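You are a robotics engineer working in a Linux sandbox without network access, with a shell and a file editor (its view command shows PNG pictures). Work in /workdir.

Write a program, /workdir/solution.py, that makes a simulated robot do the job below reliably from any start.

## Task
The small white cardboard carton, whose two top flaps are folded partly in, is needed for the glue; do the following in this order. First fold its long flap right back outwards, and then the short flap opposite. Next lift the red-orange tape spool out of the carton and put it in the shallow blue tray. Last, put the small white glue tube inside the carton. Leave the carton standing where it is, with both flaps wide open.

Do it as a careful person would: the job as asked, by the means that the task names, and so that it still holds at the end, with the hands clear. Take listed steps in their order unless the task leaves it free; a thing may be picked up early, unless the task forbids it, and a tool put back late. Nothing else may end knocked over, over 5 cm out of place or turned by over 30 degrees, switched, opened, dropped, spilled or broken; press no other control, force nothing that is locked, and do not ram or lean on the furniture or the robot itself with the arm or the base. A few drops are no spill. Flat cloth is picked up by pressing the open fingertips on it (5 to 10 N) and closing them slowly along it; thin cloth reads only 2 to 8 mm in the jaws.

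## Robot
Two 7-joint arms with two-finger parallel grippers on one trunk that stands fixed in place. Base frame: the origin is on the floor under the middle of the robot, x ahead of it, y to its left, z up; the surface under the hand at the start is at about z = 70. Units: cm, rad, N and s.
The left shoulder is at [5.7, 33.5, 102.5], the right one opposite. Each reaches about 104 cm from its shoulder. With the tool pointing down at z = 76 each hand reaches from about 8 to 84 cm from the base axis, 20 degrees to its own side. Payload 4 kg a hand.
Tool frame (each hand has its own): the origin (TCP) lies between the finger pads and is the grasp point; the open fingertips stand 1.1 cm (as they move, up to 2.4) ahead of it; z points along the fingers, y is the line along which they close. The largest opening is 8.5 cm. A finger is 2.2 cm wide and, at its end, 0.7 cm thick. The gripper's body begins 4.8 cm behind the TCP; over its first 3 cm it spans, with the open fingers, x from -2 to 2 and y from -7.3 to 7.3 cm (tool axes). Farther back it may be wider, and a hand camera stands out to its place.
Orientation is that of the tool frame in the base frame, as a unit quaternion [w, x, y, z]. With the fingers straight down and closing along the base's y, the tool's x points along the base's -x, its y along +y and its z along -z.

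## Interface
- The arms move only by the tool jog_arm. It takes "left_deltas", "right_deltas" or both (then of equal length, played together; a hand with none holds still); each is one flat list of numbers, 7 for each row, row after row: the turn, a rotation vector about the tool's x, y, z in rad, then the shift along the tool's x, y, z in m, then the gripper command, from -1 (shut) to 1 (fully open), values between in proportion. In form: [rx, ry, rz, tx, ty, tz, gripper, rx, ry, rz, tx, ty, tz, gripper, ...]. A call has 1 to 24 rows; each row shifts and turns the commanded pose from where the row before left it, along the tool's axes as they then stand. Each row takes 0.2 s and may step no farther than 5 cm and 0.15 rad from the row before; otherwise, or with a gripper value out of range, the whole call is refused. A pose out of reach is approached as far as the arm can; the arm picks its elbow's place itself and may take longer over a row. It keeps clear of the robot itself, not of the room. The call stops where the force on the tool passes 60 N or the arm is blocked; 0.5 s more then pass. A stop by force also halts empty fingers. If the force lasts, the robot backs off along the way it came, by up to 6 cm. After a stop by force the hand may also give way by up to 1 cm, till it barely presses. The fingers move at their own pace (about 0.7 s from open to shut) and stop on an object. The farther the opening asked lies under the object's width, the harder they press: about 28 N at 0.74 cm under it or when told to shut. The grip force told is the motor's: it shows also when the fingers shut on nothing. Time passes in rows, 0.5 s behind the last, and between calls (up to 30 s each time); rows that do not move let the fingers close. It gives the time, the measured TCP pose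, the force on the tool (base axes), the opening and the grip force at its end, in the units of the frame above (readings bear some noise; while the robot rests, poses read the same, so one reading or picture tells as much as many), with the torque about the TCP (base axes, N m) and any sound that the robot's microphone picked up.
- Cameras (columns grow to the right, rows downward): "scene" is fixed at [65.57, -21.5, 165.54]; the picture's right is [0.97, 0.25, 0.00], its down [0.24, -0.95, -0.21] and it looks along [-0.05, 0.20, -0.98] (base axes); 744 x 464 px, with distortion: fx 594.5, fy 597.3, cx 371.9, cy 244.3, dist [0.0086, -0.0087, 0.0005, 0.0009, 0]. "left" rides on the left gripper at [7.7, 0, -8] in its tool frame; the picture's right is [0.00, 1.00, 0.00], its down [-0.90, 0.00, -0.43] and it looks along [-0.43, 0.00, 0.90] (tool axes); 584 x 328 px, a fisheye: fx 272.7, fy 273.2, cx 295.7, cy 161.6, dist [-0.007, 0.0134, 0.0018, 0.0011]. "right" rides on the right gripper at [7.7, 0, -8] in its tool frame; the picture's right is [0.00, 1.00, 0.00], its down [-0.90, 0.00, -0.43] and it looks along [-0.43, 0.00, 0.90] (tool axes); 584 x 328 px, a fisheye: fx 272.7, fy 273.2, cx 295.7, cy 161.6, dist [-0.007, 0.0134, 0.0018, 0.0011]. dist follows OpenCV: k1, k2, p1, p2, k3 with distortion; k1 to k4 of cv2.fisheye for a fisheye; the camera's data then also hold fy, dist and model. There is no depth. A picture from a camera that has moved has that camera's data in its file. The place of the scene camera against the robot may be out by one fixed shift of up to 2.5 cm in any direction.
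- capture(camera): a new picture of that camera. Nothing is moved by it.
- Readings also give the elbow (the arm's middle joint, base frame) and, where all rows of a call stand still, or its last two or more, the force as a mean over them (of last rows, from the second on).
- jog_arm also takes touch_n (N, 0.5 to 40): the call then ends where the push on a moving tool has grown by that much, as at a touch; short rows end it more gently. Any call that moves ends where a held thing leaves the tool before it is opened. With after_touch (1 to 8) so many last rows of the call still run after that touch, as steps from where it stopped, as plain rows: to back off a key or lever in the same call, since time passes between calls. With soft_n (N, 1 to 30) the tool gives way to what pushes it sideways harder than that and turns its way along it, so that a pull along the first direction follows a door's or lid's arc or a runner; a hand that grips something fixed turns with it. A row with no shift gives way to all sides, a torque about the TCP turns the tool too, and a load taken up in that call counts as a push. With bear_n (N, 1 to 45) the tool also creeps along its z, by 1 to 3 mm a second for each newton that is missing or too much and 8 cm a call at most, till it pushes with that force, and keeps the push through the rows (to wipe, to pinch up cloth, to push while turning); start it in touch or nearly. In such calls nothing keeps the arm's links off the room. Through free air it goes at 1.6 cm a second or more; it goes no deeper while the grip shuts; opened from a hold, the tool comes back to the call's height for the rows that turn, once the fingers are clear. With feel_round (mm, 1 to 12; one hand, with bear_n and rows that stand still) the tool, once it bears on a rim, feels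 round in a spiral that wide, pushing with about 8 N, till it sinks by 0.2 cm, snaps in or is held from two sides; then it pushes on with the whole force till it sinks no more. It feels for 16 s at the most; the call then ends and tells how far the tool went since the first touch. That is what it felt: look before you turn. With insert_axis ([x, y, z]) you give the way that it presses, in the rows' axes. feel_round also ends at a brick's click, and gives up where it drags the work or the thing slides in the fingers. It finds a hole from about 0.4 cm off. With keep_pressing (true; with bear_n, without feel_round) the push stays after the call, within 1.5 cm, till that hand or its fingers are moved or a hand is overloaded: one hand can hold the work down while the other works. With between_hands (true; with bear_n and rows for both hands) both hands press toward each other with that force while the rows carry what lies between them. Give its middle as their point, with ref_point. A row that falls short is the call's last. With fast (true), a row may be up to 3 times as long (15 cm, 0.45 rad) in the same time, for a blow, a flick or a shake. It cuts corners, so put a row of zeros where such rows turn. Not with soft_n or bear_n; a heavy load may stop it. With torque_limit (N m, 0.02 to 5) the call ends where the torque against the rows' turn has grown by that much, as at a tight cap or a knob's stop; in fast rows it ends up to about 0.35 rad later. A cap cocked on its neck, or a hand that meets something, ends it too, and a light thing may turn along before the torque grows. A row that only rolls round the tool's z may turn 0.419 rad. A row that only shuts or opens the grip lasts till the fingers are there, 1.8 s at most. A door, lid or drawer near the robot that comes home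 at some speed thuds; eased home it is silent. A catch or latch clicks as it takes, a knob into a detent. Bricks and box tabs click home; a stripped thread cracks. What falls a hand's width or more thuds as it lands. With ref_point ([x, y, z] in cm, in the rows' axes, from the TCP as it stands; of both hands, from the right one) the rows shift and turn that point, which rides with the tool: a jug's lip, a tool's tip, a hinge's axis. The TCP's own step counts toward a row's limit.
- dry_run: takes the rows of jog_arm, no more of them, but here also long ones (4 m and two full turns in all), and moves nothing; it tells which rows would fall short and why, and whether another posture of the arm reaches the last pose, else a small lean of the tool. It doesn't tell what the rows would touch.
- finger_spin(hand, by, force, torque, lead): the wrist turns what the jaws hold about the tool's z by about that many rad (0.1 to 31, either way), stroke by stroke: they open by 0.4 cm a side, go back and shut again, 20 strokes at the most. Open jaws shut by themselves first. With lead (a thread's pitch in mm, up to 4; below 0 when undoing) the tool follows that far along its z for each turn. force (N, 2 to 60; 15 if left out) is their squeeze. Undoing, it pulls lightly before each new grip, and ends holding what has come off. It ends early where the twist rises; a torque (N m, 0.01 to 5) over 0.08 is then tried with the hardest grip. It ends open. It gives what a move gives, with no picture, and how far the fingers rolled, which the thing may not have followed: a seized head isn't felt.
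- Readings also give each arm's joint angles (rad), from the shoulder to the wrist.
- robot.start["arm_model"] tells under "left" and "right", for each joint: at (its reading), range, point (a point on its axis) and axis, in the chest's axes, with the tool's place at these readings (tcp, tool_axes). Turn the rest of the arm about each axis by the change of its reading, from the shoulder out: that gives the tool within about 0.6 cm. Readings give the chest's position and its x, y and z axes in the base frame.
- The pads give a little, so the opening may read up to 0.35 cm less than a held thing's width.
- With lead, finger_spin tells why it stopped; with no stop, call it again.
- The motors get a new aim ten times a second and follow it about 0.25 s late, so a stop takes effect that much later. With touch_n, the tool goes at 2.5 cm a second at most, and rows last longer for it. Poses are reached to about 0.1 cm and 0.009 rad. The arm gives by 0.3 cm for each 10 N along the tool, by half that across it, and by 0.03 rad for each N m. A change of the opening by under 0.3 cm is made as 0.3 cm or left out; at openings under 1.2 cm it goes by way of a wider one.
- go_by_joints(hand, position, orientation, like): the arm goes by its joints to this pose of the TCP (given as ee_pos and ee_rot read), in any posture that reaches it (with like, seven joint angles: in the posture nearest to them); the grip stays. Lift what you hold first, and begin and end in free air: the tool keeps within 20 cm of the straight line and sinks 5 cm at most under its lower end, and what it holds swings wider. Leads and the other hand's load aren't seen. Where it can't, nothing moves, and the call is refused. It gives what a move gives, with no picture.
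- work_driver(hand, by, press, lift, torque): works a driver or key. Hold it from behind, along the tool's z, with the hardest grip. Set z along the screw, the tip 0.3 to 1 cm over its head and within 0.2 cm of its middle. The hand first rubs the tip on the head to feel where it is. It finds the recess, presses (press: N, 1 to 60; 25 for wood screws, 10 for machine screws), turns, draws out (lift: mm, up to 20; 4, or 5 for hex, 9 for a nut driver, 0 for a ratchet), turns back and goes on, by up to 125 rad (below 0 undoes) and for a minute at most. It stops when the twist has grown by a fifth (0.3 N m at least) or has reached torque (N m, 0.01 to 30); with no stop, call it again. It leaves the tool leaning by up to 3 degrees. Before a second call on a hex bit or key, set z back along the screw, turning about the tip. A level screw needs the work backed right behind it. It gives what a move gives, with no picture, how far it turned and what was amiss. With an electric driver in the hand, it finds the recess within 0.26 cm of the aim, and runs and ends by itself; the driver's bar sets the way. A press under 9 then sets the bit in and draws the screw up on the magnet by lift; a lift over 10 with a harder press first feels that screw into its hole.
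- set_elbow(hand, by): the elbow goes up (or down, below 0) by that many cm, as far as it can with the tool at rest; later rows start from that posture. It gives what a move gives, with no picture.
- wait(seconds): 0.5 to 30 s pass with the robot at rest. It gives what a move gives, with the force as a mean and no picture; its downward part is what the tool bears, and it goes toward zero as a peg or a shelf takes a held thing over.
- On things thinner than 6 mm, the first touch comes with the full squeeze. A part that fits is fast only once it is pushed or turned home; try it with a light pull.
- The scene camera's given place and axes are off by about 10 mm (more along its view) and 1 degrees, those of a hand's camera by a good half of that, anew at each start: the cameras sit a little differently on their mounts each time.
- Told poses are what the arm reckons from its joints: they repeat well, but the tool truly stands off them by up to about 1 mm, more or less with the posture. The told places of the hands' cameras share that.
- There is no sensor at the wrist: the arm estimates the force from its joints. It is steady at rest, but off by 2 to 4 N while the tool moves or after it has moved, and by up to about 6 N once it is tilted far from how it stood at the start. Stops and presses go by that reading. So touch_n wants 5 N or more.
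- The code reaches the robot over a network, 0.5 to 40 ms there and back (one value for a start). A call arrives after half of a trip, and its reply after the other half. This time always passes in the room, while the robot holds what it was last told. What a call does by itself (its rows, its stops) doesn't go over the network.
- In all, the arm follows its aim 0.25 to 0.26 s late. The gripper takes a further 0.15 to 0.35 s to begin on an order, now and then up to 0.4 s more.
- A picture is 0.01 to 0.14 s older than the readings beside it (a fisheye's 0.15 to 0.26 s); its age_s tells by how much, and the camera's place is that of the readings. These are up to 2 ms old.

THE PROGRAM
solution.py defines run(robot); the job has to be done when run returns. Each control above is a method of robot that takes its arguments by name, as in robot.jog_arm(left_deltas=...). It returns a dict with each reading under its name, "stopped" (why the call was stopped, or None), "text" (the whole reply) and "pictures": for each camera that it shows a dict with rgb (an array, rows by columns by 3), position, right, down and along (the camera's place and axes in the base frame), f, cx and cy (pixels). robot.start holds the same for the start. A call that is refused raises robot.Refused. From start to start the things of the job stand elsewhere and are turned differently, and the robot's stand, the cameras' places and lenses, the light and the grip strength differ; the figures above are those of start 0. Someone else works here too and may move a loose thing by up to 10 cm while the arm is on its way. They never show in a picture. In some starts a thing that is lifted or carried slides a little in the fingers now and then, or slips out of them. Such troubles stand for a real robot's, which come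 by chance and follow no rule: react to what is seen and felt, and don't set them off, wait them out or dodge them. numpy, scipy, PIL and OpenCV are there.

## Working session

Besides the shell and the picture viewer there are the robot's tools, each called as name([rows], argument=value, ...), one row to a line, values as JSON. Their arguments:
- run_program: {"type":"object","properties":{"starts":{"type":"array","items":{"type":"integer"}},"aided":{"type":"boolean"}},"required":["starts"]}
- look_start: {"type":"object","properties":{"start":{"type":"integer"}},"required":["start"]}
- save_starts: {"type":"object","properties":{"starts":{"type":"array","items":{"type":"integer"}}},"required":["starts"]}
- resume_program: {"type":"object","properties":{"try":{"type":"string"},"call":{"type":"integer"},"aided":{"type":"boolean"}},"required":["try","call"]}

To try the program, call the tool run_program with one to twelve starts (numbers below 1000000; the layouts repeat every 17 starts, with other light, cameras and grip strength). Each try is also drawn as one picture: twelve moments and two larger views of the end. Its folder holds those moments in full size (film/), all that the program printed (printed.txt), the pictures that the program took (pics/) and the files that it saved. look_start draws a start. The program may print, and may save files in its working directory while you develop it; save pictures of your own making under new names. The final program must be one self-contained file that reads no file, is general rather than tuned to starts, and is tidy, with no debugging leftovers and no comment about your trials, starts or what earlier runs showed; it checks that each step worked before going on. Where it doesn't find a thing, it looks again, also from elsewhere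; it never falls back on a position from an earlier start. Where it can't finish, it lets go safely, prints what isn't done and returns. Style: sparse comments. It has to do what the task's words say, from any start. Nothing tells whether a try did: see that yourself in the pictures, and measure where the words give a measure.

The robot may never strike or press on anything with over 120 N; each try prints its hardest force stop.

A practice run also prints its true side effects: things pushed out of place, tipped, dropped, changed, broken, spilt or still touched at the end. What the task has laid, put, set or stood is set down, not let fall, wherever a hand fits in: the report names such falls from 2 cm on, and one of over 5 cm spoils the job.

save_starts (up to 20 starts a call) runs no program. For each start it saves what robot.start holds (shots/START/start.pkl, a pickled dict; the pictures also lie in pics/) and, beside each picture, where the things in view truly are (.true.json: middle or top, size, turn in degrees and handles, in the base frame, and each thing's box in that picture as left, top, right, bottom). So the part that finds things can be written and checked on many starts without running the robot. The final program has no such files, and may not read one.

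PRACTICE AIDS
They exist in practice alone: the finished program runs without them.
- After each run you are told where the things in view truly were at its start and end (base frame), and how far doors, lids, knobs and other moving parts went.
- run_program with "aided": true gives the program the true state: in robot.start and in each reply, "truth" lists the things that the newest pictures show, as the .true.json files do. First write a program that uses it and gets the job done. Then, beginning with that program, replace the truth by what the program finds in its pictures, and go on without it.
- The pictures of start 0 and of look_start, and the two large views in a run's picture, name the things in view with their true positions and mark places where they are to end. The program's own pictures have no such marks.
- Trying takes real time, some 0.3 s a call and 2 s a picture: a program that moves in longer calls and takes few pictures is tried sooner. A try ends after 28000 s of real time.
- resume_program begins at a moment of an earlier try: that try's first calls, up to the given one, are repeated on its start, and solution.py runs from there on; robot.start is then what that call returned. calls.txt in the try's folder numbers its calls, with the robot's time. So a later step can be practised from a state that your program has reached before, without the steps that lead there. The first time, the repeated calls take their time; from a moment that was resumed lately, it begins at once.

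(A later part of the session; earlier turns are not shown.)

```bash
cd /workdir && cat src/40_find.py src/50_hand.py src/55_plans.py
```

```text
def find_tray(view):
    grid, blue = view.from_above(2. * view.blue - 1, 0.75 * TRAY_H, 0.5)
    tray = rectangles(grid, blue, TRAY_L, TRAY_W, 2., 1, np.mean, view.tcp, 60)[0]
    inside = np.all(abs(tray.local(grid)[..., :2]) < (TRAY_L / 2 - 1, TRAY_W / 2 - 1), -1)
    seen = blue[inside][abs(blue[inside]) > 0.9]
    if apart(tray.p, view.tcp) < 42 and len(seen) > 0.3 * inside.sum() and np.mean(seen > 0) > 0.7:
        return replace(tray, p=at_height(tray.p, 0), match=len(seen) / inside.sum())


def fit_carton(view, carton):
    return fit([view], carton, carton_outline, [1, 1, 0, 0, 0, 0.1, 0.05, 0.05])


def with_best_flaps(view, carton):
    """Each flap at the angle whose outline the picture shows best."""
    def score(c):
        return sum(np.sum(seen * ((sample(image, uv + 2.5 * n) - sample(image, uv - 2.5 * n)).clip(0, 1) - 0.6))
                   for image, uv, n, seen in seen_edges(view, c, carton_outline))
    for k in (0, 1):
        options = [np.where(np.arange(2) == k, a, carton.flaps) for a in rad(np.arange(0, 176, 4))]
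        carton = max((replace(carton, flaps=f) for f in options), key=score)
    return carton


def whiteness(view, carton):
    """By how much the white pixels outweigh the others within the carton's silhouette."""
    inside = np.any([view.cover((face - view.tcp) @ view.R) for face in carton.world(carton_faces(carton))], 0)
    return np.sum(inside * view.clear * (view.white.clip(0, 1) - 0.5))


def right_way_round(view, carton, flaps):
    """The outline changes little when the flaps swap sides, but the area that they cover does."""
    turned = Thing(carton.p, turn(np.pi * UP) @ carton.R, flaps)
    return fit_carton(view, turned) if whiteness(view, turned) > whiteness(view, carton) else carton


def find_carton(view, flaps, near=None, any_way=False):
    """The best fit for the carton with flaps at about these angles; tried first where it was last seen."""
    def settled(carton, reach, cell):
        return fit_carton(view, best_shift(view, carton, carton_outline, reach, cell)[1])

    def best():
        return max(found, key=lambda c: c.match * (apart(c.p, middle) < within))
    found, yaws = [], rad(np.arange(0, 360, 10))
    middle, within = (view.tcp, 38) if near is None else (near.p, STRAY)
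    if not any_way:
        found, yaws = [settled(replace(near, flaps=flaps), 1.5, 0.5)], near.yaw + rad(np.arange(-70, 71, 10))
        if best().match < 0.85:
            found.append(fit_carton(view, with_best_flaps(view, best())))
    if any_way or best().match < 0.8:
        across = BOX_W + np.maximum(np.cos(flaps), 0) @ FLAP_LENGTH
        grid, white = view.from_above((view.white * (view.light > 0.5)).clip(-0.5, 2), BOX_H, 0.5)
        for spot in rectangles(grid, white, max(0.8 * across, BOX_L), BOX_L, 2., 3, np.mean, middle, within + 3):
            turns = [Thing(at_height(spot.p, 0), turn(a * UP), flaps) for a in yaws]
            ranked = sorted((best_shift(view, c, carton_outline, 5.6, 0.7) for c in turns), key=lambda e: -e[0])
            found += [settled(c, 0.7, 0.35) for _, c in ranked[:4]]
            if best().match > 0.8:
                break
        if any_way:
            found.append(settled(replace(best(), R=turn(np.pi * UP) @ best().R), 2., 0.4))
        if best().match < 0.85:
            found.append(fit_carton(view, with_best_flaps(view, best())))
    carton = right_way_round(view, best(), flaps)
    return replace(carton, match=carton.match * (apart(carton.p, middle) < within))


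def fit_tube(view, spot, yaw, roll):
    slope, outline = (0.57 - 0.65 * np.sin(roll)) / 4.6, partial(tube_outline, roll=roll)
    turns = [Thing(at_height(spot, 0.57 - 1.5 * slope), turn((yaw + a) * UP) @ turn(-slope * Y))
             for a in rad(np.arange(-15, 16, 5))]
    tube = max((best_shift(view, t, outline, 1.65, 0.15) for t in turns), key=lambda e: e[0])[1]
    return fit([view], tube, outline, [0.4, 0.2, 0, 0, 0, 0.08, 0, 0], (4, 3, 2))


def find_tubes(view, near, within):
    """What may be the tube; a match counts only as far as there is plain table round it."""
    grid, white = view.from_above(view.white.clip(-1.5, 1.5), 0.5, 0.25)
    found = []
    for spot in rectangles(grid, white, TUBE_L - 1.2, TUBE_W - 0.2, 1., 4, np.max, near, within):
        ways = [fit_tube(view, spot.p, spot.yaw + a, roll) for a in (0, np.pi) for roll in rad([0, 55, 90, 125])]
        tube = max(ways, key=lambda t: t.match)
        ring = view.project(tube.world(border(rectangle(TUBE_L / 2 + 0.8, TUBE_W / 2 + 0.7, 0))[:, :3]))
        tint = sample(view.white, ring[sample(view.clear, ring) > 0.9])
        plain = np.sum(abs(tint - np.median(np.r_[tint, 0]).clip(-0.8, 0.4)) < 1.1) / max(len(tint), 0.6 * len(ring))
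        found.append(replace(tube, match=tube.match * plain ** 2))
        if found[-1].match > 0.85:
            break
    return found


def tube_inside(view, carton):
    """Whether a bright, yellowish ridge runs along the carton's floor."""
    uv = view.project(carton.world(lattice(np.arange(-2.6, 2.61, 0.1), np.arange(-2.3, 2.31, 0.1), [0.6])[:, :, 0]))
    light = sample(view.light, uv).clip(0.05)
    floor = cv2.GaussianBlur(np.log(light) - sample(view.white, uv) / light / 8, (0, 0), 1.5)
    ridge = floor[:, 7:-7] - np.maximum(floor[:, :-14], floor[:, 14:])
    return np.percentile(ridge.max(1), 70) > 0.12


def resting_spool(p, axis):
    height = SPOOL_R * np.hypot(*axis[:2]) + SPOOL_H / 2 * abs(axis[2])
    level = heading(azimuth(axis) + np.pi / 2)
    return Thing(at_height(p, height + 0.1), np.array([level, np.cross(axis, level), axis]).T)


def find_spool(view, near, within, can, least=0.55):
    """The spool, flat or else at any tilt, no farther than `within` from a place."""
    def best(spot, axes, outline, sigma):
        placed = [best_shift(view, resting_spool(spot, a), outline, 2.4, 0.2) for a in axes]
        ranked = sorted(placed, key=lambda e: -e[0])
        return max((fit([view], s, outline, sigma, (5, 3, 2, 2)) for _, s in ranked[:5]), key=lambda s: s.match)
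    grid, orange = view.from_above(view.orange.clip(0, 0.5), SPOOL_H, 0.25)
    orange = cv2.GaussianBlur(orange, (0, 0), 6) * (apart(grid, near) < within)
    tilts = [UP * np.cos(t) + heading(a) * np.sin(t) for t in rad([25, 45, 67, 90]) for a in rad(np.arange(0, 360, 20))]
    for _ in range(6):
        if orange.max() < 0.005:
            return None
        spot = grid[np.unravel_index(np.argmax(orange), orange.shape)]
        orange[apart(grid, spot) < 5] = 0
        sight = np.linspace(spot, view.eye, 30)
        if np.any(apart(sight[sight[:, 2] < TABLE + CAN_H, None], can) < 4):
            continue
        level = best(spot, [UP], spool_outline, [1, 1, 0.05, 0, 0, 0, 0, 0])
        tilted = best(spot, tilts, tilted_spool_outline, [1, 0.2, 0.2, 0.3, 0.3, 0, 0, 0])
        spool = level if level.match > max(tilted.match - 0.3, least) else tilted
        if spool.match > least:
            return spool


def chamfer_glint(view, spool):
    """How much paler the far edge of the hole is than what lies beside it; only the top face has a chamfer there."""
    rays = np.array([heading(azimuth(spool.p - view.eye) + a) for a in rad(np.arange(-90, 91, 3))])
    uv = view.project(spool.p + SPOOL_H / 2 * UP + rays[:, None] * (HOLE_R + np.linspace(-0.3, 0.45, 31))[:, None])
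    red = sample(view.red, uv)
    pale = ndimage.gaussian_filter(3 * sample(view.light, uv) - red, (2, 1))
    return np.max(pale[:, 8:22].max(1) - np.maximum(pale[:, :4].mean(1), pale[:, -6:].mean(1))) / red[:, -6:].mean()


def find_can(view):
    """Points over the table where the top of the red can may be."""
    grid, red = view.from_above(view.orange > 0.1, CAN_H / 2, 1.)
    return grid[(red > 0.5) & (cv2.blur(red, (5, 5)) > 0.17)] + CAN_H / 2 * UP


class Hand:
    def __init__(self, robot, side):
        self.robot, self.side = robot, side
        self.shoulder = SHOULDER[side]
        self.sign = 1 if side == 'left' else -1
        self.read(robot.start)
        self.opening = min(self.width, WIDE)
        self.load = None
        self.mount = None
        self.finger_views = []

    def read(self, reply):
        w, x, y, z = reply[self.side + '_ee_rot']
        self.p = np.array(reply[self.side + '_ee_pos'], float)
        self.R = Rotation.from_quat([x, y, z, w]).as_matrix()
        self.width = reply[self.side + '_grip_width']
        self.roll = reply[self.side + '_joint angles'][6]
        self.stopped = reply.get('stopped')

    @property
    def yaw(self):
        return yaw_and_lean(self.R)[0]

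    @property
    def holding(self):
        return self.width > self.opening + 0.25

    def facing(self, p, direction):
        """The yaw that lays the tool's x along a line through p, the camera away from the shoulder."""
        return azimuth(direction * np.copysign(1, direction @ (self.shoulder - p)))

    def stretch(self, p, R):
        return np.linalg.norm(p - HAND_LENGTH * R[:, 2] - self.shoulder, axis=-1).max()

    def leaned(self, points, R, ahead=0., axis=None, limit=STRETCH - 1):
        """R, leaned just so far that the tool's point `ahead` of the TCP reaches all the points."""
        towards = np.cross(unit(flat(np.reshape(points, (-1, 3)).mean(0) - self.shoulder)), UP)
        axis = towards if axis is None else axis * np.copysign(1, axis @ towards)
        options = [turn(a * axis) @ R for a in rad(np.arange(0, 55, 0.5))]
        needs = np.array([self.stretch(points - ahead * Q[:, 2], Q) for Q in options])
        return options[np.argmin(np.maximum(needs, limit))]

    def jog(self, rows, **options):
        grip = 2 * self.opening / WIDE - 1
        deltas = [float(v) for row in rows for v in (*row, grip)]
        self.read(self.robot.jog_arm(**{self.side + '_deltas': deltas}, **options))

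    def follow(self, poses, step=4., **options):
        """Pass through the poses on straight lines; tells whether the last one was reached."""
        rows, aims, p, R = [], [], self.p, self.R
        for q, Q in poses:
            spin = Rotation.from_matrix(R.T @ Q).as_rotvec()
            n = int(max(np.linalg.norm(q - p) / step, np.linalg.norm(spin) / 0.14)) + 1
            for k in range(n):
                rows.append([*spin / n, *(q - p) @ R @ turn(spin * k / n) / n / 100])
                aims.append((p + (q - p) * (k + 1) / n, R @ turn(spin * (k + 1) / n)))
            p, R = q, Q
        for k in range(0, len(rows), 24):
            self.jog(rows[k:k + 24], **options)
            p, R = aims[k:k + 24][-1]
            twist = Rotation.from_matrix(self.R.T @ R).magnitude()
            if self.stopped or np.linalg.norm(self.p - p) > 0.8 or twist > 0.06:
                return False
        return True

    def go(self, p, R=None, step=4., **options):
        return self.follow([(p, self.R if R is None else R)], step, **options)

    def settle(self, p, R):
        for _ in range(3):
            if np.linalg.norm(self.p - p) < 0.07 and Rotation.from_matrix(self.R.T @ R).magnitude() < 0.01:
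                return True
            self.go(p, R, step=1.)
        return np.linalg.norm(self.p - p) < 0.2

    def glide(self, p, R, step=4.):
        """A straight move in free air that turns the way the last joint allows and leans as the reach needs."""
        (yaw, lean), (new_yaw, new_lean) = yaw_and_lean(self.R), yaw_and_lean(R)
        forearm = azimuth(p - HAND_LENGTH * R[:, 2] - self.shoulder) - self.sign * 0.2
        change = wrap(new_yaw - yaw)
        change += 2 * np.pi * np.round((wrap(new_yaw - forearm - np.pi) + self.sign * self.roll - change) / (2 * np.pi))
        n = int(max(np.linalg.norm(p - self.p) / step, (abs(change) + np.linalg.norm(new_lean - lean)) / 0.13)) + 1
        poses = [(self.p + (p - self.p) * t, tool(yaw + change * t, lean + (new_lean - lean) * t))
                 for t in np.arange(1, n) / n]
        return self.follow([(q, self.leaned(q, Q, limit=STRETCH)) for q, Q in poses] + [(p, R)], step + 0.1)

    def travel(self, p, R):
        """Go with an empty hand over whatever stands on the table."""
        if np.linalg.norm(flat(p - self.p)) > 8 or abs(wrap(yaw_and_lean(R)[0] - self.yaw)) > 0.6:
            for q, Q in ((self.p, self.R), (p, R)):
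                if q[2] < TABLE + CRUISE - 1:
                    above = at_height(q, CRUISE)
                    self.glide(above, self.leaned(above, Q))
        if not (self.glide(p, R) or self.glide(p, R) or self.by_joints(p, R)):
            raise Failed(f'the {self.side} hand cannot get to {np.round(p)}')

    def by_joints(self, p, R):
        above = at_height(p, max(p[2] - TABLE, CRUISE + 6))
        x, y, z, w = Rotation.from_matrix(self.leaned(above, R)).as_quat()
        self.rise(CRUISE + 6)
        try:
            self.read(self.robot.go_by_joints(hand=self.side, position=above.tolist(), orientation=[w, x, y, z]))
        except self.robot.Refused:
            return False
        return self.glide(p, R)

    def rise(self, height):
        above = at_height(self.p, max(height, self.p[2] - TABLE))
        return self.go(above, self.leaned(above, self.R, limit=STRETCH), step=3.)

    def grip(self, opening):
        self.opening = float(np.clip(opening, 0, WIDE))
        self.jog([[0] * 6])

    def press(self, p, step=0.3):
        """Move slowly to p, unless something is touched first."""
        return self.go(p, step=step, touch_n=6)

    def poke(self, places, yaw, **options):
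        """Lower the shut fingertips towards the first place, then move them as the others lie from it."""
        R = self.leaned(np.array(places), tool(yaw), tip_ahead(0))
        start = places[0] - tip_ahead(0) * R[:, 2]
        self.opening = 0.
        self.travel(at_height(start, 9.5), R)
        self.press(start)
        for place in places[1:]:
            self.go(self.p + place - places[0], step=0.5, **options)
        self.rise(11)

    def look(self):
        self.read(self.robot.wait(seconds=0.5))
        picture = self.robot.capture(camera=self.side)['pictures'][self.side]
        view = View(picture, self.p, self.R, min(self.width, WIDE), self.load)
        if self.width > WIDE - 0.15 and len(self.finger_views) < 5:
            self.finger_views.append(view)
            self.mount = calibrate(self.finger_views)
        view.mount = view.told if self.mount is None else self.mount
        return view

    def look_at(self, target, yaw, distance):
        R = self.leaned(target, tool(yaw), distance)
        self.opening = WIDE
        self.travel(target - distance * R[:, 2], R)
        return self.look()

    def park(self):
        home = np.array([42., 42. * self.sign, TABLE + 28])
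        if np.linalg.norm(self.p - home) > 2:
            self.travel(home, tool(self.sign * np.pi / 2))


def fold_path(hand, carton, k):
    """The tool's turn, and the places by which the shut fingertips sweep a flap outwards."""
    out, length = FLAP_SIDE[k] * carton.across, FLAP_LENGTH[k]
    hinge = carton.p + out * BOX_W / 2 + UP * BOX_H
    tip, depth = tip_ahead(0), 0.55 + 0.11 * length
    R = hand.leaned(hinge + length * np.array([out, UP, 0.8 * UP - 0.8 * out]), tool(hand.facing(carton.p, out)), tip)
    corners = lattice([-1.1, 1.1], [-0.62, 0.62], [tip]).reshape(-1, 3) @ R.T
    finger = unit(R[:, 2] - carton.axis * (R[:, 2] @ carton.axis))
    path = []
    for a in np.linspace(max(carton.flaps[k], FOLDED_IN), FOLDED_OUT, 18):
        radial, normal = out * np.cos(a) + UP * np.sin(a), out * np.sin(a) - UP * np.cos(a)
        if finger @ normal > 0:
            p = hinge + (length - depth) * radial - corners[np.argmax(corners @ normal)]
        else:
            p = hinge + length * radial + depth * finger - corners[np.argmax(corners @ out)]
        path.append(p - carton.axis * ((p + tip * R[:, 2] - hinge) @ carton.axis))
    return R, [path[0] - 0.7 * out] + path


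def astride_spool(hand, carton, lean=0.):
    """The tool's turn for the gaps between the spool and the carton's end walls, and the arm's stretch there."""
    R, tip = tool(hand.facing(carton.p, carton.across)) @ turn(lean * Y), carton.p + 1.5 * UP
    R = hand.leaned(tip, R, tip_ahead(4.5), R[:, 1], STRETCH)
    return R, hand.stretch(tip - tip_ahead(4.5) * R[:, 2], R)


def clearance(obstacles, tip, R, opening):
    """How far the obstacles stay from the gripper and its camera as they come down along the tool's z."""
    x, y, z = ((obstacles - tip) @ R).T
    half_width = np.interp(-z, [3.8, 4, 6.5, 7], [1.1, 1.4, 1.4, 2])
    half_span = opening / 2 + np.interp(-z, [0, 0.6, 3.8, 4.5, 7], [0.65, 1.35, 1.35, 3, 5])
    gripper = np.max([abs(x) - half_width, abs(y) - half_span, z], 0)
    camera = np.max([abs(x - 6) - 6, abs(y) - 4, z + 7], 0)
    return min(gripper.min(), camera.min())


def best_grasp(hand, obstacles, options, opening):
    """Of (tip, R, cost) options, the one with room round it and with the least lean."""
    def cost(option):
        tip, R, extra = option
        room = min(clearance(obstacles, tip, R, opening), 0.7)
        return extra + lean_sine(R) + 2 * abs(R[2, 1]) - room
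    reached = [(tip, hand.leaned(tip, R, tip_ahead(opening), limit=STRETCH - 0.3), extra) for tip, R, extra in options]
    return min(reached, key=cost)[:2]


def spool_grasps(hand, spool):
    """The width of the spool in the jaws, and the ways to take it: round the tape, or on edge by its faces."""
    towards = azimuth(hand.shoulder - spool.p)
    if spool.upside_down:
        yaws = towards - hand.sign * rad([100, 115, 130, 145])
        return 4.3, [(spool.p - 0.5 * UP, tool(yaw) @ turn(rad(-20) * Y), 0.) for yaw in yaws]
    if spool.tilt < LEANING:
        return 4.3, [(spool.p - 0.2 * UP, tool(towards + a), 0.1 * abs(a)) for a in rad(np.arange(-90, 90, 10))]
    level = np.cross(spool.R[:, 2], UP)
    width, height, along = (SPOOL_H, 0.9, level) if spool.tilt > ON_EDGE else (4.3, -0.2, np.cross(level, UP))
    R = tool(hand.facing(spool.p, along))
    return width, [(spool.p + height * UP, R @ turn(a * Y), 0.) for a in rad(np.arange(0, 31, 5))]


def standing_turn(hand, p):
    """The tool's turn that stands an upside-down spool on its edge, leaning as far sideways as the reach allows."""
    yaws = azimuth(hand.shoulder - p) - hand.sign * rad(np.arange(90, -1, -10))
    return min((tool(yaw) @ turn(rad(55) * Y) for yaw in yaws), key=lambda R: max(hand.stretch(p, R), STRETCH - 3))


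def tube_grasps(tube, yaw, cost=0.):
    return [(at_height(tube.world(shift * X), 0.15 + abs(roll)), tool(yaw) @ turn(roll * X), cost + 0.25 * abs(shift))
            for shift in np.arange(-1.2, 1.21, 0.4) for roll in rad([0, -6, 6, -12, 12])]


def out_from_under(carton, tube):
    """The shortest shift along the tube that leaves no part of it under a flap."""
    for shift in sorted(np.arange(-5, 5.1, 0.5), key=abs):
        x, y, _ = carton.local(tube.world(np.outer(shift + np.linspace(-TUBE_L, TUBE_L, 13) / 2, X))).T
        if not np.any((abs(x) < BOX_L / 2 + 0.9) & (abs(y) < BOX_W / 2 + np.where(y > 0, *FLAP_LENGTH) + 0.9)):
            return shift * flat(tube.axis)
    return np.zeros(3)


def way_in(carton, hand, start):
    """Places that lead from start to over the carton by its near end, over neither flap."""
    x, y, _ = carton.local(start)
    end = np.copysign(BOX_L / 2 + 4.2, carton.local(hand.shoulder)[0])
    reach = BOX_W / 2 + np.array(FLAP_LENGTH) + 2.5
    corner = [carton.world([end, np.clip(y, -reach[1], reach[0]), 0])] if x / end < 1 else []
    return corner + [carton.world([end, 0, 0])]
```

```bash
cd /workdir && cat src/60_job.py
```

```text
class Job:
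    def __init__(self, robot):
        self.hands = Hand(robot, 'left'), Hand(robot, 'right')
        self.busy = self.carton = self.tray = self.can = None
        self.flaps = np.array([FOLDED_IN, FOLDED_IN])
        self.first_views, self.dropped = [], False

    def use(self, hand):
        for other in self.hands:
            if other is not hand:
                other.park()
        self.busy = hand
        return hand

    def hand_for(self, p):
        return self.use(min(self.hands, key=lambda hand: apart(hand.shoulder, p) - 3 * (hand is self.busy)))

    def hand_for_carton(self, carton):
        def effort(hand):
            R, stretch = astride_spool(hand, carton)
            return max(stretch, STRETCH) + 0.1 * lean_sine(R) + 0.02 * hand.sign
        return self.use(min(self.hands, key=effort))

    def overviews(self):
        yield self.first_views
        for post in POSTS[2:] + POSTS[:2]:
            place = at_height(post, 0)
            yield [self.hand_for(place).look_at(place, np.pi, 28)]

    def search(self, name, hints, look_closely, last=None):
        """Look where a thing should be, then wherever a view of the whole table suggests."""
        places = (hint for views in self.overviews()
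                  for hint in sorted(chain(*map(hints, views)), key=lambda thing: -thing.match))
        for place in chain([] if last is None else [last], places):
            if min(apart(hand.shoulder, place.p) for hand in self.hands) < 90:
                found = look_closely(place)
                if found is not None:
                    return found
        raise Failed(f'the {name} was not found')

    def survey(self):
        self.first_views = [hand.look_at(at_height(post, 0), np.pi, 28) for hand, post in zip(self.hands, POSTS)]
        if not any(self.see_tray(view, 0.75) for view in chain.from_iterable(self.overviews())):
            raise Failed('the tray was not found')
        self.search_carton()
        red = np.vstack([find_can(view) for view in self.first_views])
        self.can = red[apart(red, self.carton.p) > 16]

    def see_tray(self, view, share):
        tray = find_tray(view)
        if tray is None or tray.match < share:
            return False
        self.tray = tray
        return True

    def see_carton(self, view, hint=None, least=0.6):
        carton = find_carton(view, self.flaps, hint or self.carton, any_way=hint is not None)
        if carton.match < least:
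            return False
        self.carton, self.flaps = carton, carton.flaps
        return True

    def search_carton(self):
        def hints(view):
            carton = find_carton(view, self.flaps, any_way=True)
            return [replace(carton, match=agreement(view, carton, carton_outline, 1))] if carton.match > 0.45 else []

        def look_closely(hint):
            hand = self.hand_for_carton(hint)
            view = hand.look_at(hint.p + 4 * UP, hand.facing(hint.p, hint.axis), 14)
            return view if self.see_carton(view, hint, 0.6 if hint is self.carton else 0.72) else None
        return self.search('carton', hints, look_closely, self.carton)

    def look_at_carton(self, hand, yaw):
        view = hand.look_at(self.carton.p + 4 * UP, yaw, 11)
        return view if self.see_carton(view) else self.search_carton()

    def obstacles(self):
        card = [np.linspace(a + (d - a) * t, b + (c - b) * t, 18)
                for a, b, c, d in carton_faces(self.carton)[1:] for t in np.linspace(0, 1, 14)]
        rim = border(rectangle(TRAY_L / 2, TRAY_W / 2, TRAY_H), 40)[:, :3]
        return np.vstack([self.carton.world(np.vstack(card)), self.tray.world(rim), self.can])

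    def fold(self, k):
        for _ in range(5):
            if self.flaps[k] < WIDE_OPEN:
                return
            carton, hand = self.carton, self.hand_for_carton(self.carton)
            R, path = fold_path(hand, carton, k)
            hand.opening = 0.
            hand.travel(path[0] + 3.5 * UP, R)
            seen = find_carton(hand.look(), self.flaps, carton)
            if seen.match < 0.5 or apart(seen.p, carton.p) > 1 or seen.axis @ carton.axis < 0.95:
                hand.rise(15)
                self.search_carton()
                continue
            if hand.press(path[0], 0.5) and hand.follow([(p, R) for p in path[1:]]):
                self.flaps = np.where(np.arange(2) == k, FOLDED_OUT, self.flaps)
            hand.rise(14)
            self.look_at_carton(hand, hand.yaw)
        if self.flaps[k] > WIDE_OPEN:
            raise Failed(f'the {FLAP_NAME[k]} does not stay folded back')

    def open_flaps(self):
        self.fold(0)
        self.fold(1)

    def in_carton(self, p):
        return np.all(abs(self.carton.local(p)[:2]) < MOUTH[:2])

    def in_tray(self, p):
        return np.all(abs(self.tray.local(p)[:2]) < (TRAY_L / 2 - 1, TRAY_W / 2 - 1))

    def room_to_topple(self, spool):
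        return self.in_tray(spool.p) and self.in_tray(spool.p - 4 * spool.R[:, 2])

    def locate_spool(self, hand, last):
        def hints(view):
            return [s for s in [find_spool(view, view.tcp, 45, self.can, 0.4)] if s is not None]

        def look_closely(hint):
            for yaw, distance in ((hand.yaw, 13), (np.pi, 20)):
                view = self.use(hand).look_at(at_height(hint.p, 3), yaw, distance)
                spool = find_spool(view, hint.p, distance + 3, self.can)
                if spool is not None:
                    self.see_tray(view, 0.5)
                    return spool
        return self.top_up(self.search('spool', hints, look_closely, last), last)

    def top_up(self, spool, last):
        """The spool with its z towards its top face, which on edge points away from the rim it toppled from."""
        obstacles = self.obstacles()
        rim = obstacles[np.argmin(apart(obstacles, spool.p) + apart(obstacles, last.p))]
        top = last.R[:, 2] if last.tilt > ON_EDGE else flat(spool.p - rim)
        if spool.tilt > ON_EDGE and top @ spool.R[:, 2] < 0:
            return spool.turned_over()
        return spool

    def centre_spool(self, hand, spool):
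        """Draw the spool to the carton's middle, with a corner of the shut fingertips in its hole."""
        R = hand.leaned(spool.p + UP, astride_spool(hand, self.carton, rad(25))[0], tip_ahead(0), limit=STRETCH - 0.3)
        corner = R @ (np.copysign(1.1, -R[2, 0]), 0, tip_ahead(0))
        p = at_height(spool.p, SPOOL_H - 0.35) - 0.35 * unit(flat(R[:, 2])) - corner
        off = self.carton.local(spool.p)[0]
        hand.opening = 0.
        hand.glide(p + 4 * UP, R)
        hand.settle(p + 1.5 * UP, R)
        if hand.press(p):
            hand.press(p - (off + np.copysign(0.4, off)) * self.carton.axis, 0.15)
            hand.go(p - off * self.carton.axis)
        hand.rise(10)

    def spool_from_carton(self, slack):
        carton, hand = self.carton, self.hand_for_carton(self.carton)
        R, stretch = astride_spool(hand, carton)
        if stretch > STRETCH + 0.4:
            raise Failed('the spool in the carton is out of reach')
        lift = lean_sine(R)

        def at(height):
            return self.carton.p + height * UP + 1.7 * flat(R[:, 2]) - tip_ahead(4.5) * R[:, 2]
        hand.opening = WIDE
        hand.travel(at(7.5), R)
        view = hand.look()
        if not self.see_carton(view):
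            self.search_carton()
        spool = find_spool(view, self.carton.p, 4, self.can)
        if spool is None or apart(carton.p, self.carton.p) > 1 or abs(wrap(carton.yaw - self.carton.yaw)) > 0.06:
            return hand, None
        if spool.tilt > LEANING:
            return hand, None
        if abs(self.carton.local(spool.p)[0]) > slack:
            self.centre_spool(hand, spool)
            return hand, None
        R = turn(wrap(self.carton.yaw - carton.yaw) * UP) @ R
        hand.grip(3.85)
        hand.settle(at(5.2 + 1.1 * lift), R)
        if hand.press(at(2.95 + 1.1 * lift)):
            hand.grip(4.55)
            hand.press(at(1.25 + 0.9 * lift), 0.25)
            if hand.p[2] < at(1.9 + 0.9 * lift)[2]:
                hand.grip(3.6)
        if not 4 < hand.width < 4.5 or not hand.holding:
            hand.grip(3.85)
            hand.go(at(8), step=1.5)
            return hand, None
        return hand, replace(spool, p=self.carton.world([0, self.carton.local(spool.p)[1], 1.4]))

    def stray_spool(self, spool):
        hand = self.hand_for_carton(self.carton) if self.in_carton(spool.p) else self.hand_for(spool.p)
        width, grasps = spool_grasps(hand, spool)
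        tip, R = best_grasp(hand, self.obstacles(), grasps, width + 1)
        if spool.tilt > ON_EDGE and clearance(self.obstacles(), tip, R, width - 1) < 0:
            return self.lay_flat(spool)
        hand.opening = WIDE
        hand.travel(tip - 9.5 * R[:, 2], R)
        seen = find_spool(hand.look(), spool.p, 4, self.can)
        if seen is None or apart(seen.p, spool.p) > 1:
            return hand, None
        p = tip + flat(seen.p - spool.p) - tip_ahead(width) * R[:, 2] + 1.1 * lean_sine(R) * UP
        hand.grip(width + 1)
        hand.settle(p - 3.5 * R[:, 2], R)
        if not hand.press(p, 0.25):
            hand.go(hand.p - 0.15 * R[:, 2])
        if np.linalg.norm(hand.p - p) < 1.2:
            hand.grip(width - 0.6)
        if not (hand.holding and abs(hand.width - width) < 0.5):
            hand.grip(width + 1)
            hand.go(p - 7 * R[:, 2], step=1.5)
            return hand, None
        return hand, replace(spool, p=seen.p)

    def lay_flat(self, spool):
        """Bear on the top of a tilted spool's flange, and draw it back or else to the side that has more room."""
        hand, side = self.hand_for(spool.p), unit(flat(spool.R[:, 2]))
        roomy = max((side, -side), key=lambda d: apart(self.obstacles(), spool.p + 1.5 * d).min())
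        way = -side if self.room_to_topple(spool) else roomy
        top = spool.p + SPOOL_R * unit(UP - spool.R[2, 2] * spool.R[:, 2]) + 1.1 * way - 0.8 * UP
        hand.poke([top, top + (3 if spool.tilt > ON_EDGE else 1) * way], hand.facing(top, np.cross(side, UP)), bear_n=8)
        return hand, None

    def carry(self, hand, poses):
        """Tells whether the load is still in the fingers."""
        for p, R in poses:
            if not hand.glide(p, R, 2.5):
                hand.grip(hand.opening)
                if not hand.holding:
                    break
                if not hand.glide(p, R, 1.5):
                    raise Failed(f'the {hand.side} hand cannot carry its load to {np.round(p)}')
        self.dropped |= not hand.holding
        return hand.holding

    def spool_to_tray(self, hand, spool):
        """Gives the spool as it left the fingers; one that is upside down is stood on its edge."""
        grasp, start, R = (spool.p - hand.p) @ hand.R, hand.p, hand.R
        hand.load = grasp + lattice([-2.4, 2.4], [-2.3, 2.3], [-2, 1.7]).reshape(-1, 3)

        def over_tray():
            to_hand = unit(flat(hand.shoulder - self.tray.p))
            place = at_height(self.tray.p, spool.p[2] - TABLE + 0.1)
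            Q = R
            if spool.upside_down:
                Q, place = standing_turn(hand, place), place - UP
            elif lean_sine(R) > 0.05:
                Q = turn(wrap(azimuth(-to_hand) - azimuth(R[:, 2])) * UP) @ R
            if hand.stretch(place - Q @ grasp, Q) > STRETCH:
                place += self.tray.axis * 3.5 * (to_hand @ self.tray.axis)
            Q = hand.leaned(place, Q, grasp[2], limit=STRETCH - 0.2)
            return place - Q @ grasp + SPOOL_R * np.hypot(*(Q @ R.T)[:2, 2]) * UP, Q
        poses = [(start + CARRY * UP, hand.leaned(start + CARRY * UP, R, limit=STRETCH + 0.3))]
        if self.in_carton(spool.p):
            way = [start + flat(p - spool.p) for p in way_in(self.carton, hand, self.tray.p)[::-1]]
            way = [way[0] + CARRY * UP] + [p + CARRY_LOW * UP for p in way]
            p, Q = over_tray()
            poses += [(q, hand.leaned(q, R, limit=STRETCH + 0.3)) for q in way] + [(p + CARRY_LOW * UP, Q)]
        for slack in (1, 1, 2, np.inf):
            p, Q = over_tray()
            above, behind = p + CARRY * UP, p + CARRY * UP - 9 * flat(Q[:, 0])
            if not self.carry(hand, poses + [(above, Q)]):
                break
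            poses = []
            if not self.see_tray(hand.look(), 0.35):
                if not self.carry(hand, [(behind, hand.leaned(behind, Q, limit=STRETCH))]):
                    break
                self.see_tray(hand.look(), 0.35)
                poses = [(above, Q)]
            if apart(over_tray()[0], p) < slack:
                if self.carry(hand, poses + [(p + 1.4 * UP, Q)]):
                    hand.press(p - 1.2 * UP, 0.25)
                break
        place = Thing(hand.p + hand.R @ grasp, hand.R @ R.T @ spool.R)
        self.let_go(hand, hand.width + 1.2)
        return place

    def let_go(self, hand, opening):
        hand.load = None
        if hand.holding:
            hand.grip(opening)
        hand.rise(13)

    def top_face_up(self, spool):
        hand = self.hand_for(spool.p)
        for yaw in azimuth(hand.shoulder - spool.p) + rad([0, -60, 60]):
            view = hand.look_at(spool.p, yaw, 4.5)
            seen = find_spool(view, spool.p, 4, self.can)
            if seen is not None and chamfer_glint(view, seen) > 0.1:
                return True
        return False

    def move_spool(self):
        spool = resting_spool(self.carton.p, UP)
        for slack in (0.3, 0.3, 0.15) * 6:
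            if self.in_carton(spool.p) and spool.tilt < LEANING:
                hand, held = self.spool_from_carton(slack)
            elif self.in_carton(spool.p) if spool.tilt < ON_EDGE else self.room_to_topple(spool):
                hand, held = self.lay_flat(spool)
            else:
                hand, held = self.stray_spool(spool)
            spool = self.locate_spool(hand, spool if held is None else self.spool_to_tray(hand, held))
            if self.in_tray(spool.p) and spool.tilt < LEANING:
                if not self.dropped or self.top_face_up(spool):
                    return
                spool = spool.turned_over()
        if not self.in_tray(spool.p):
            raise Failed('the spool could not be taken to the tray')
        print('The spool is in the tray, but could not be laid with its top face up.')

    def see_tubes(self, view, near, within):
        """Tubes, the likeliest first."""
        view = view.without(self.carton.world(carton_faces(self.carton)))
        tubes = find_tubes(view, near, within)
        if max(tube.match for tube in tubes) < 0.8 and apart(near, self.carton.p) < within + SHADE:
            tubes += find_tubes(view.in_shade(), self.carton.p, SHADE)
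        return sorted(tubes, key=lambda tube: -tube.match)

    def look_for_tube(self, hint):
        hand, by_carton = self.hand_for(hint.p), apart(hint.p, self.carton.p) < 20
        for yaw, distance in ((hand.facing(hint.p, hint.axis), 17), (0, 17), (np.pi, 23 if by_carton else 17)):
            view = hand.look_at(at_height(hint.p, 0), yaw, distance)
            if by_carton:
                self.see_carton(view, least=0.75)
            tube = self.see_tubes(view, hint.p, STRAY + 2)[0]
            if tube.match > 0.7:
                return tube

    def locate_tube(self, last):
        def hints(view):
            near = view.tcp if last is None else last.p
            return [tube for tube in self.see_tubes(view, near, 2 * STRAY) if tube.match > 0.45]
        return self.search('glue tube', hints, self.look_for_tube, last)

    def lay_down_tube(self):
        """Bring down a tube that may stand against an end wall: sweep the outside, then feel over the rim."""
        carton, hand = self.carton, self.hand_for_carton(self.carton)
        near, yaw = np.sign(carton.local(hand.shoulder)[0]), hand.facing(carton.p, carton.axis)
        hand.poke(carton.world([(near * (BOX_L / 2 + 1.5), y, 3) for y in (-4.5, 2.5)]), yaw)
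        for end in (near, -near):
            tips = carton.world([(end * x, 0, BOX_H + 0.35) for x in (MOUTH[0] - 0.5, -1.2)])
            R = hand.leaned(tips, tool(yaw), tip_ahead(0), carton.across)
            start, goal = tips - tip_ahead(0) * R[:, 2] + 1.1 * lean_sine(R) * UP
            hand.opening = WIDE
            hand.travel(start + 4 * UP, R)
            hand.press(start)
            hand.grip(0.3)
            if hand.holding:
                hand.follow([(start + 0.4 * UP, R), (goal + 0.4 * UP, R), (goal, R)], 0.5)
                hand.grip(2)
            hand.rise(13)

    def draw_clear(self, hand, tube):
        """Draw the tube away from what it lies beside, with the fingertips on top of it."""
        obstacles = self.obstacles()
        top = max(tube.world(np.outer([-1.5, -0.5, 0.5, 1.5], X)), key=lambda p: apart(obstacles, p).min())
        away = flat(top - obstacles[np.argmin(apart(obstacles, top))])
        top = at_height(top + unit(away) * max(1.5 - np.linalg.norm(away), 0), 0.4)
        hand.poke([top, top + 3.5 * unit(away)], azimuth(-away), bear_n=4)

    def pick_tube(self, tube):
        hand = self.hand_for(tube.p)
        yaw = hand.facing(tube.p, tube.axis)
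        tip, R = best_grasp(hand, self.obstacles(), tube_grasps(tube, yaw) + tube_grasps(tube, yaw + np.pi, 0.8), 2.2)
        if clearance(self.obstacles(), tip, R, 2.2) < 0:
            self.draw_clear(hand, tube)
            return hand, None
        seen = self.see_tubes(hand.look_at(tube.p, yaw_and_lean(R)[0], 10), tube.p, 3)[0]
        if seen.match < 0.45 or apart(seen.p, tube.p) > 1.5:
            return hand, None
        yaw = azimuth(seen.axis * (seen.axis @ heading(hand.yaw)))
        tip, R = best_grasp(hand, self.obstacles(), tube_grasps(seen, yaw), 2.2)
        p = tip - tip_ahead(1.2) * R[:, 2] + 1.1 * abs(R[2, 0]) * UP
        hand.grip(2.2)
        hand.settle(p - 4.5 * R[:, 2], R)
        if hand.press(p, 0.4):
            hand.go(p)
        if np.linalg.norm(hand.p - p) < 0.35:
            hand.grip(0.7)
        if not (hand.holding and 0.95 < hand.width < 1.6):
            hand.grip(2.2)
            hand.go(p - 7 * R[:, 2], step=1.5)
            return hand, None
        return hand, seen

    def tube_to_carton(self, hand, tube):
        """Gives the tube as it left the fingers."""
        start, R = hand.p, hand.R
        grasp = (tube.p - start) @ R * (1, 0, 1)
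        ends = grasp + np.outer([TUBE_L / 2, -TUBE_L / 2], tube.axis @ R * (1, 0, 1))
        hand.load = lattice(grasp[0] + np.array([-3.5, 3.5]), [-0.8, 0.8], [1.2, 2.6]).reshape(-1, 3)

        def over_carton():
            """The pose for letting go, with the knuckles over the rim, and how far the tube may sink."""
            Q = tool(hand.facing(self.carton.p, self.carton.axis))
            Q = hand.leaned(self.carton.p + UP, Q, grasp[2], self.carton.across, STRETCH - 0.3)
            lowest = min((ends @ Q.T)[:, 2].min() - 0.3, (Q @ grasp)[2] - 0.6)
            height = max(0.25 - lowest, 0.65 + 1.4 * lean_sine(Q) - tip_ahead(1.2) * Q[2, 2])
            return at_height(self.carton.p - Q @ grasp, height), Q, CARRY - height - lowest
        p, Q, rise = over_carton()
        free = start + out_from_under(self.carton, tube)
        poses = [(free + 0.5 * UP, R)] if apart(free, start) else []
        poses.append((free + CARRY * UP, R))
        for place in way_in(self.carton, hand, free):
            q = p + rise * UP + flat(place - self.carton.p)
            poses.append((q, hand.leaned(q, Q, limit=STRETCH)))
        for _ in range(4):
            if not self.carry(hand, poses + [(p + rise * UP, Q)]):
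                break
            poses, aim = [], p
            if not self.see_carton(hand.look()):
                hand.rise(16)
                self.see_carton(hand.look())
                aim = start
            p, Q, rise = over_carton()
            if apart(p, aim) < 1:
                hand.settle(p + rise * UP, Q)
                hand.press(p)
                hand.grip(1.6)
                hand.go(hand.p + 1.3 * UP, step=0.7)
                hand.grip(0.5)
                break
        else:
            raise Failed('the carton was lost from sight')
        place = Thing(hand.p + hand.R @ grasp, hand.R)
        self.let_go(hand, 1.6)
        return place

    def tube_stowed(self, hand):
        view = self.look_at_carton(self.use(hand), hand.facing(self.carton.p, self.carton.axis))
        return tube_inside(view, self.carton)

    def stow_tube(self):
        tube = None
        for _ in range(10):
            tube = self.locate_tube(tube)
            hand, held = self.pick_tube(tube)
            if held is None:
                continue
            tube = self.tube_to_carton(hand, held)
            if apart(tube.p, self.carton.p) < 12:
                if tube.p[2] < TABLE + BOX_H and self.tube_stowed(hand):
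                    return
                if self.look_for_tube(tube) is None:
                    self.lay_down_tube()
                    if self.tube_stowed(hand):
                        return
        raise Failed('the glue tube could not be laid in the carton')

    def stand_clear(self):
        for hand in self.hands:
            if hand.load is not None:
                hand.press(at_height(hand.p, tip_ahead(hand.width) + 0.2))
                self.let_go(hand, hand.width + 0.6)
            hand.park()


def run(robot):
    job = Job(robot)
    steps = [('finding the carton and the tray', job.survey),
             ('folding back the long flap', lambda: job.fold(0)),
             ('folding back the short flap', lambda: job.fold(1)),
             ('putting the spool in the tray', job.move_spool),
             ('putting the glue tube in the carton', job.stow_tube),
             ('checking that both flaps are still wide open', job.open_flaps)]
    try:
        while steps:
            steps[0][1]()
            del steps[0]
        print('The job is done.')
    except (Failed, robot.Refused) as trouble:
        print(f'Stopped: {trouble}. Not done: {"; ".join(name for name, _ in steps)}.')
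    try:
        job.stand_clear()
    except (Failed, robot.Refused) as trouble:
        print(f'The hands are not parked: {trouble}.')
```

run_program(starts=[260118,260124])

```text
start 260118: the program ran to its end; ended at 351 s after 237 calls; force stops 0; side effects: none; picture: runs/055_start260118/film.png
truly, at the start (base frame, cm): white box lid middle [78.0, 5.7, 76.8], turned to 125.0 degrees (shut 175.0, open 0.0); white box flap middle [78.0, 3.6, 75.9], turned to -125.0 degrees (shut -170.0, open 0.0); orange tape spool middle [78.0, 5.0, 71.4], turned -90.0 degrees; board tray top [62.6, -37.2, 70.2], turned -67.0 degrees; white glue tube middle [68.4, 20.6, 70.5], turned 166.0 degrees; white card box middle [78.0, 5.0, 72.1], turned 0.0 degrees
truly, at the end (base frame, cm): white box lid middle [78.0, 10.7, 74.3], turned to 3.5 degrees (shut 175.0, open 0.0); white box flap middle [78.0, 0.6, 74.2], turned to -1.0 degrees (shut -170.0, open 0.0); orange tape spool middle [61.6, -38.7, 71.5], turned 141.0 degrees; board tray top [62.6, -37.2, 70.2], turned -67.0 degrees; white glue tube middle [78.2, 5.0, 70.6], turned 179.0 degrees; white card box middle [78.0, 5.1, 72.1], turned 0.0 degrees; blue board tray middle [62.6, -37.2, 71.2], turned -67.0 degrees; grey scrap tray middle [61.3, -60.2, 71.2], turned -90.0 degrees; steel alcohol dish middle [73.2, -55.2, 71.6], turned -90.0 degrees
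truly, parts that move: white box lid turns from 175 (shut) to 0 (open) degrees: 125 at the start, 3.5 to 125 on the way, 3.5 at the end; white box flap turns from -170 (shut) to 0 (open) degrees: -125 at the start, -125 to -1 on the way, -1 at the end; pliers handle turns from 0 (shut) to 38 (open) degrees: 0 at the start, 0 to 0 on the way, 0 at the end; foil tape tail turns from 0 (shut) to 100 (open) degrees: -0.2 at the start, -0.2 to -0.2 on the way, -0.2 at the end; foil tape tail turns from 0 (shut) to 100 (open) degrees: 0.2 at the start, 0.2 to 0.2 on the way, 0.2 at the end; curved tweezers arm turns from 0 (shut) to 4 (open) degrees: -0 at the start, -0 to -0 on the way, -0 at the end; foil tape tail turns from 0 (shut) to 100 (open) degrees: -0.2 at the start, -0.2 to -0.2 on the way, -0.2 at the end; donor phone screen slides from 0 (shut) to 1 (open) mm: 0.1 at the start, 0.1 to 0.1 on the way, 0.1 at the end
The job is done.

start 260124: the program ran to its end; ended at 203 s after 113 calls; force stops 0; side effects: none; picture: runs/055_start260124/film.png
truly, at the start (base frame, cm): white box lid middle [73.0, 5.7, 76.8], turned to 125.0 degrees (shut 175.0, open 0.0); white box flap middle [73.0, 3.6, 75.9], turned to -125.0 degrees (shut -170.0, open 0.0); orange tape spool middle [73.0, 5.0, 71.4], turned -90.0 degrees; board tray top [65.6, -12.0, 70.2], turned 95.0 degrees; white glue tube middle [66.1, 6.1, 70.5], turned 74.0 degrees; white card box middle [73.0, 5.0, 72.1], turned 0.0 degrees; blue board tray middle [65.6, -12.0, 71.2], turned 95.0 degrees
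truly, at the end (base frame, cm): white box lid middle [73.1, 10.5, 74.3], turned to 2.4 degrees (shut 175.0, open 0.0); white box flap middle [73.1, 0.4, 74.2], turned to -2.9 degrees (shut -170.0, open 0.0); orange tape spool middle [65.3, -12.1, 71.5], turned -161.0 degrees; board tray top [65.6, -12.0, 70.2], turned 95.0 degrees; white glue tube middle [72.6, 4.5, 70.6], turned -175.0 degrees; white card box middle [73.1, 4.9, 72.1], turned 0.0 degrees; grey scrap tray middle [56.3, -60.2, 71.2], turned -90.0 degrees; steel alcohol dish middle [68.2, -55.2, 71.6], turned -90.0 degrees; sponge middle [68.0, -65.8, 71.6]; blue phone cover middle [57.5, -74.5, 71.1], turned 0.0 degrees
truly, parts that move: white box lid turns from 175 (shut) to 0 (open) degrees: 125 at the start, 2.4 to 125 on the way, 2.4 at the end; white box flap turns from -170 (shut) to 0 (open) degrees: -125 at the start, -125 to -2.9 on the way, -2.9 at the end; pliers handle turns from 0 (shut) to 38 (open) degrees: 0 at the start, 0 to 0 on the way, 0 at the end
The job is done.
```

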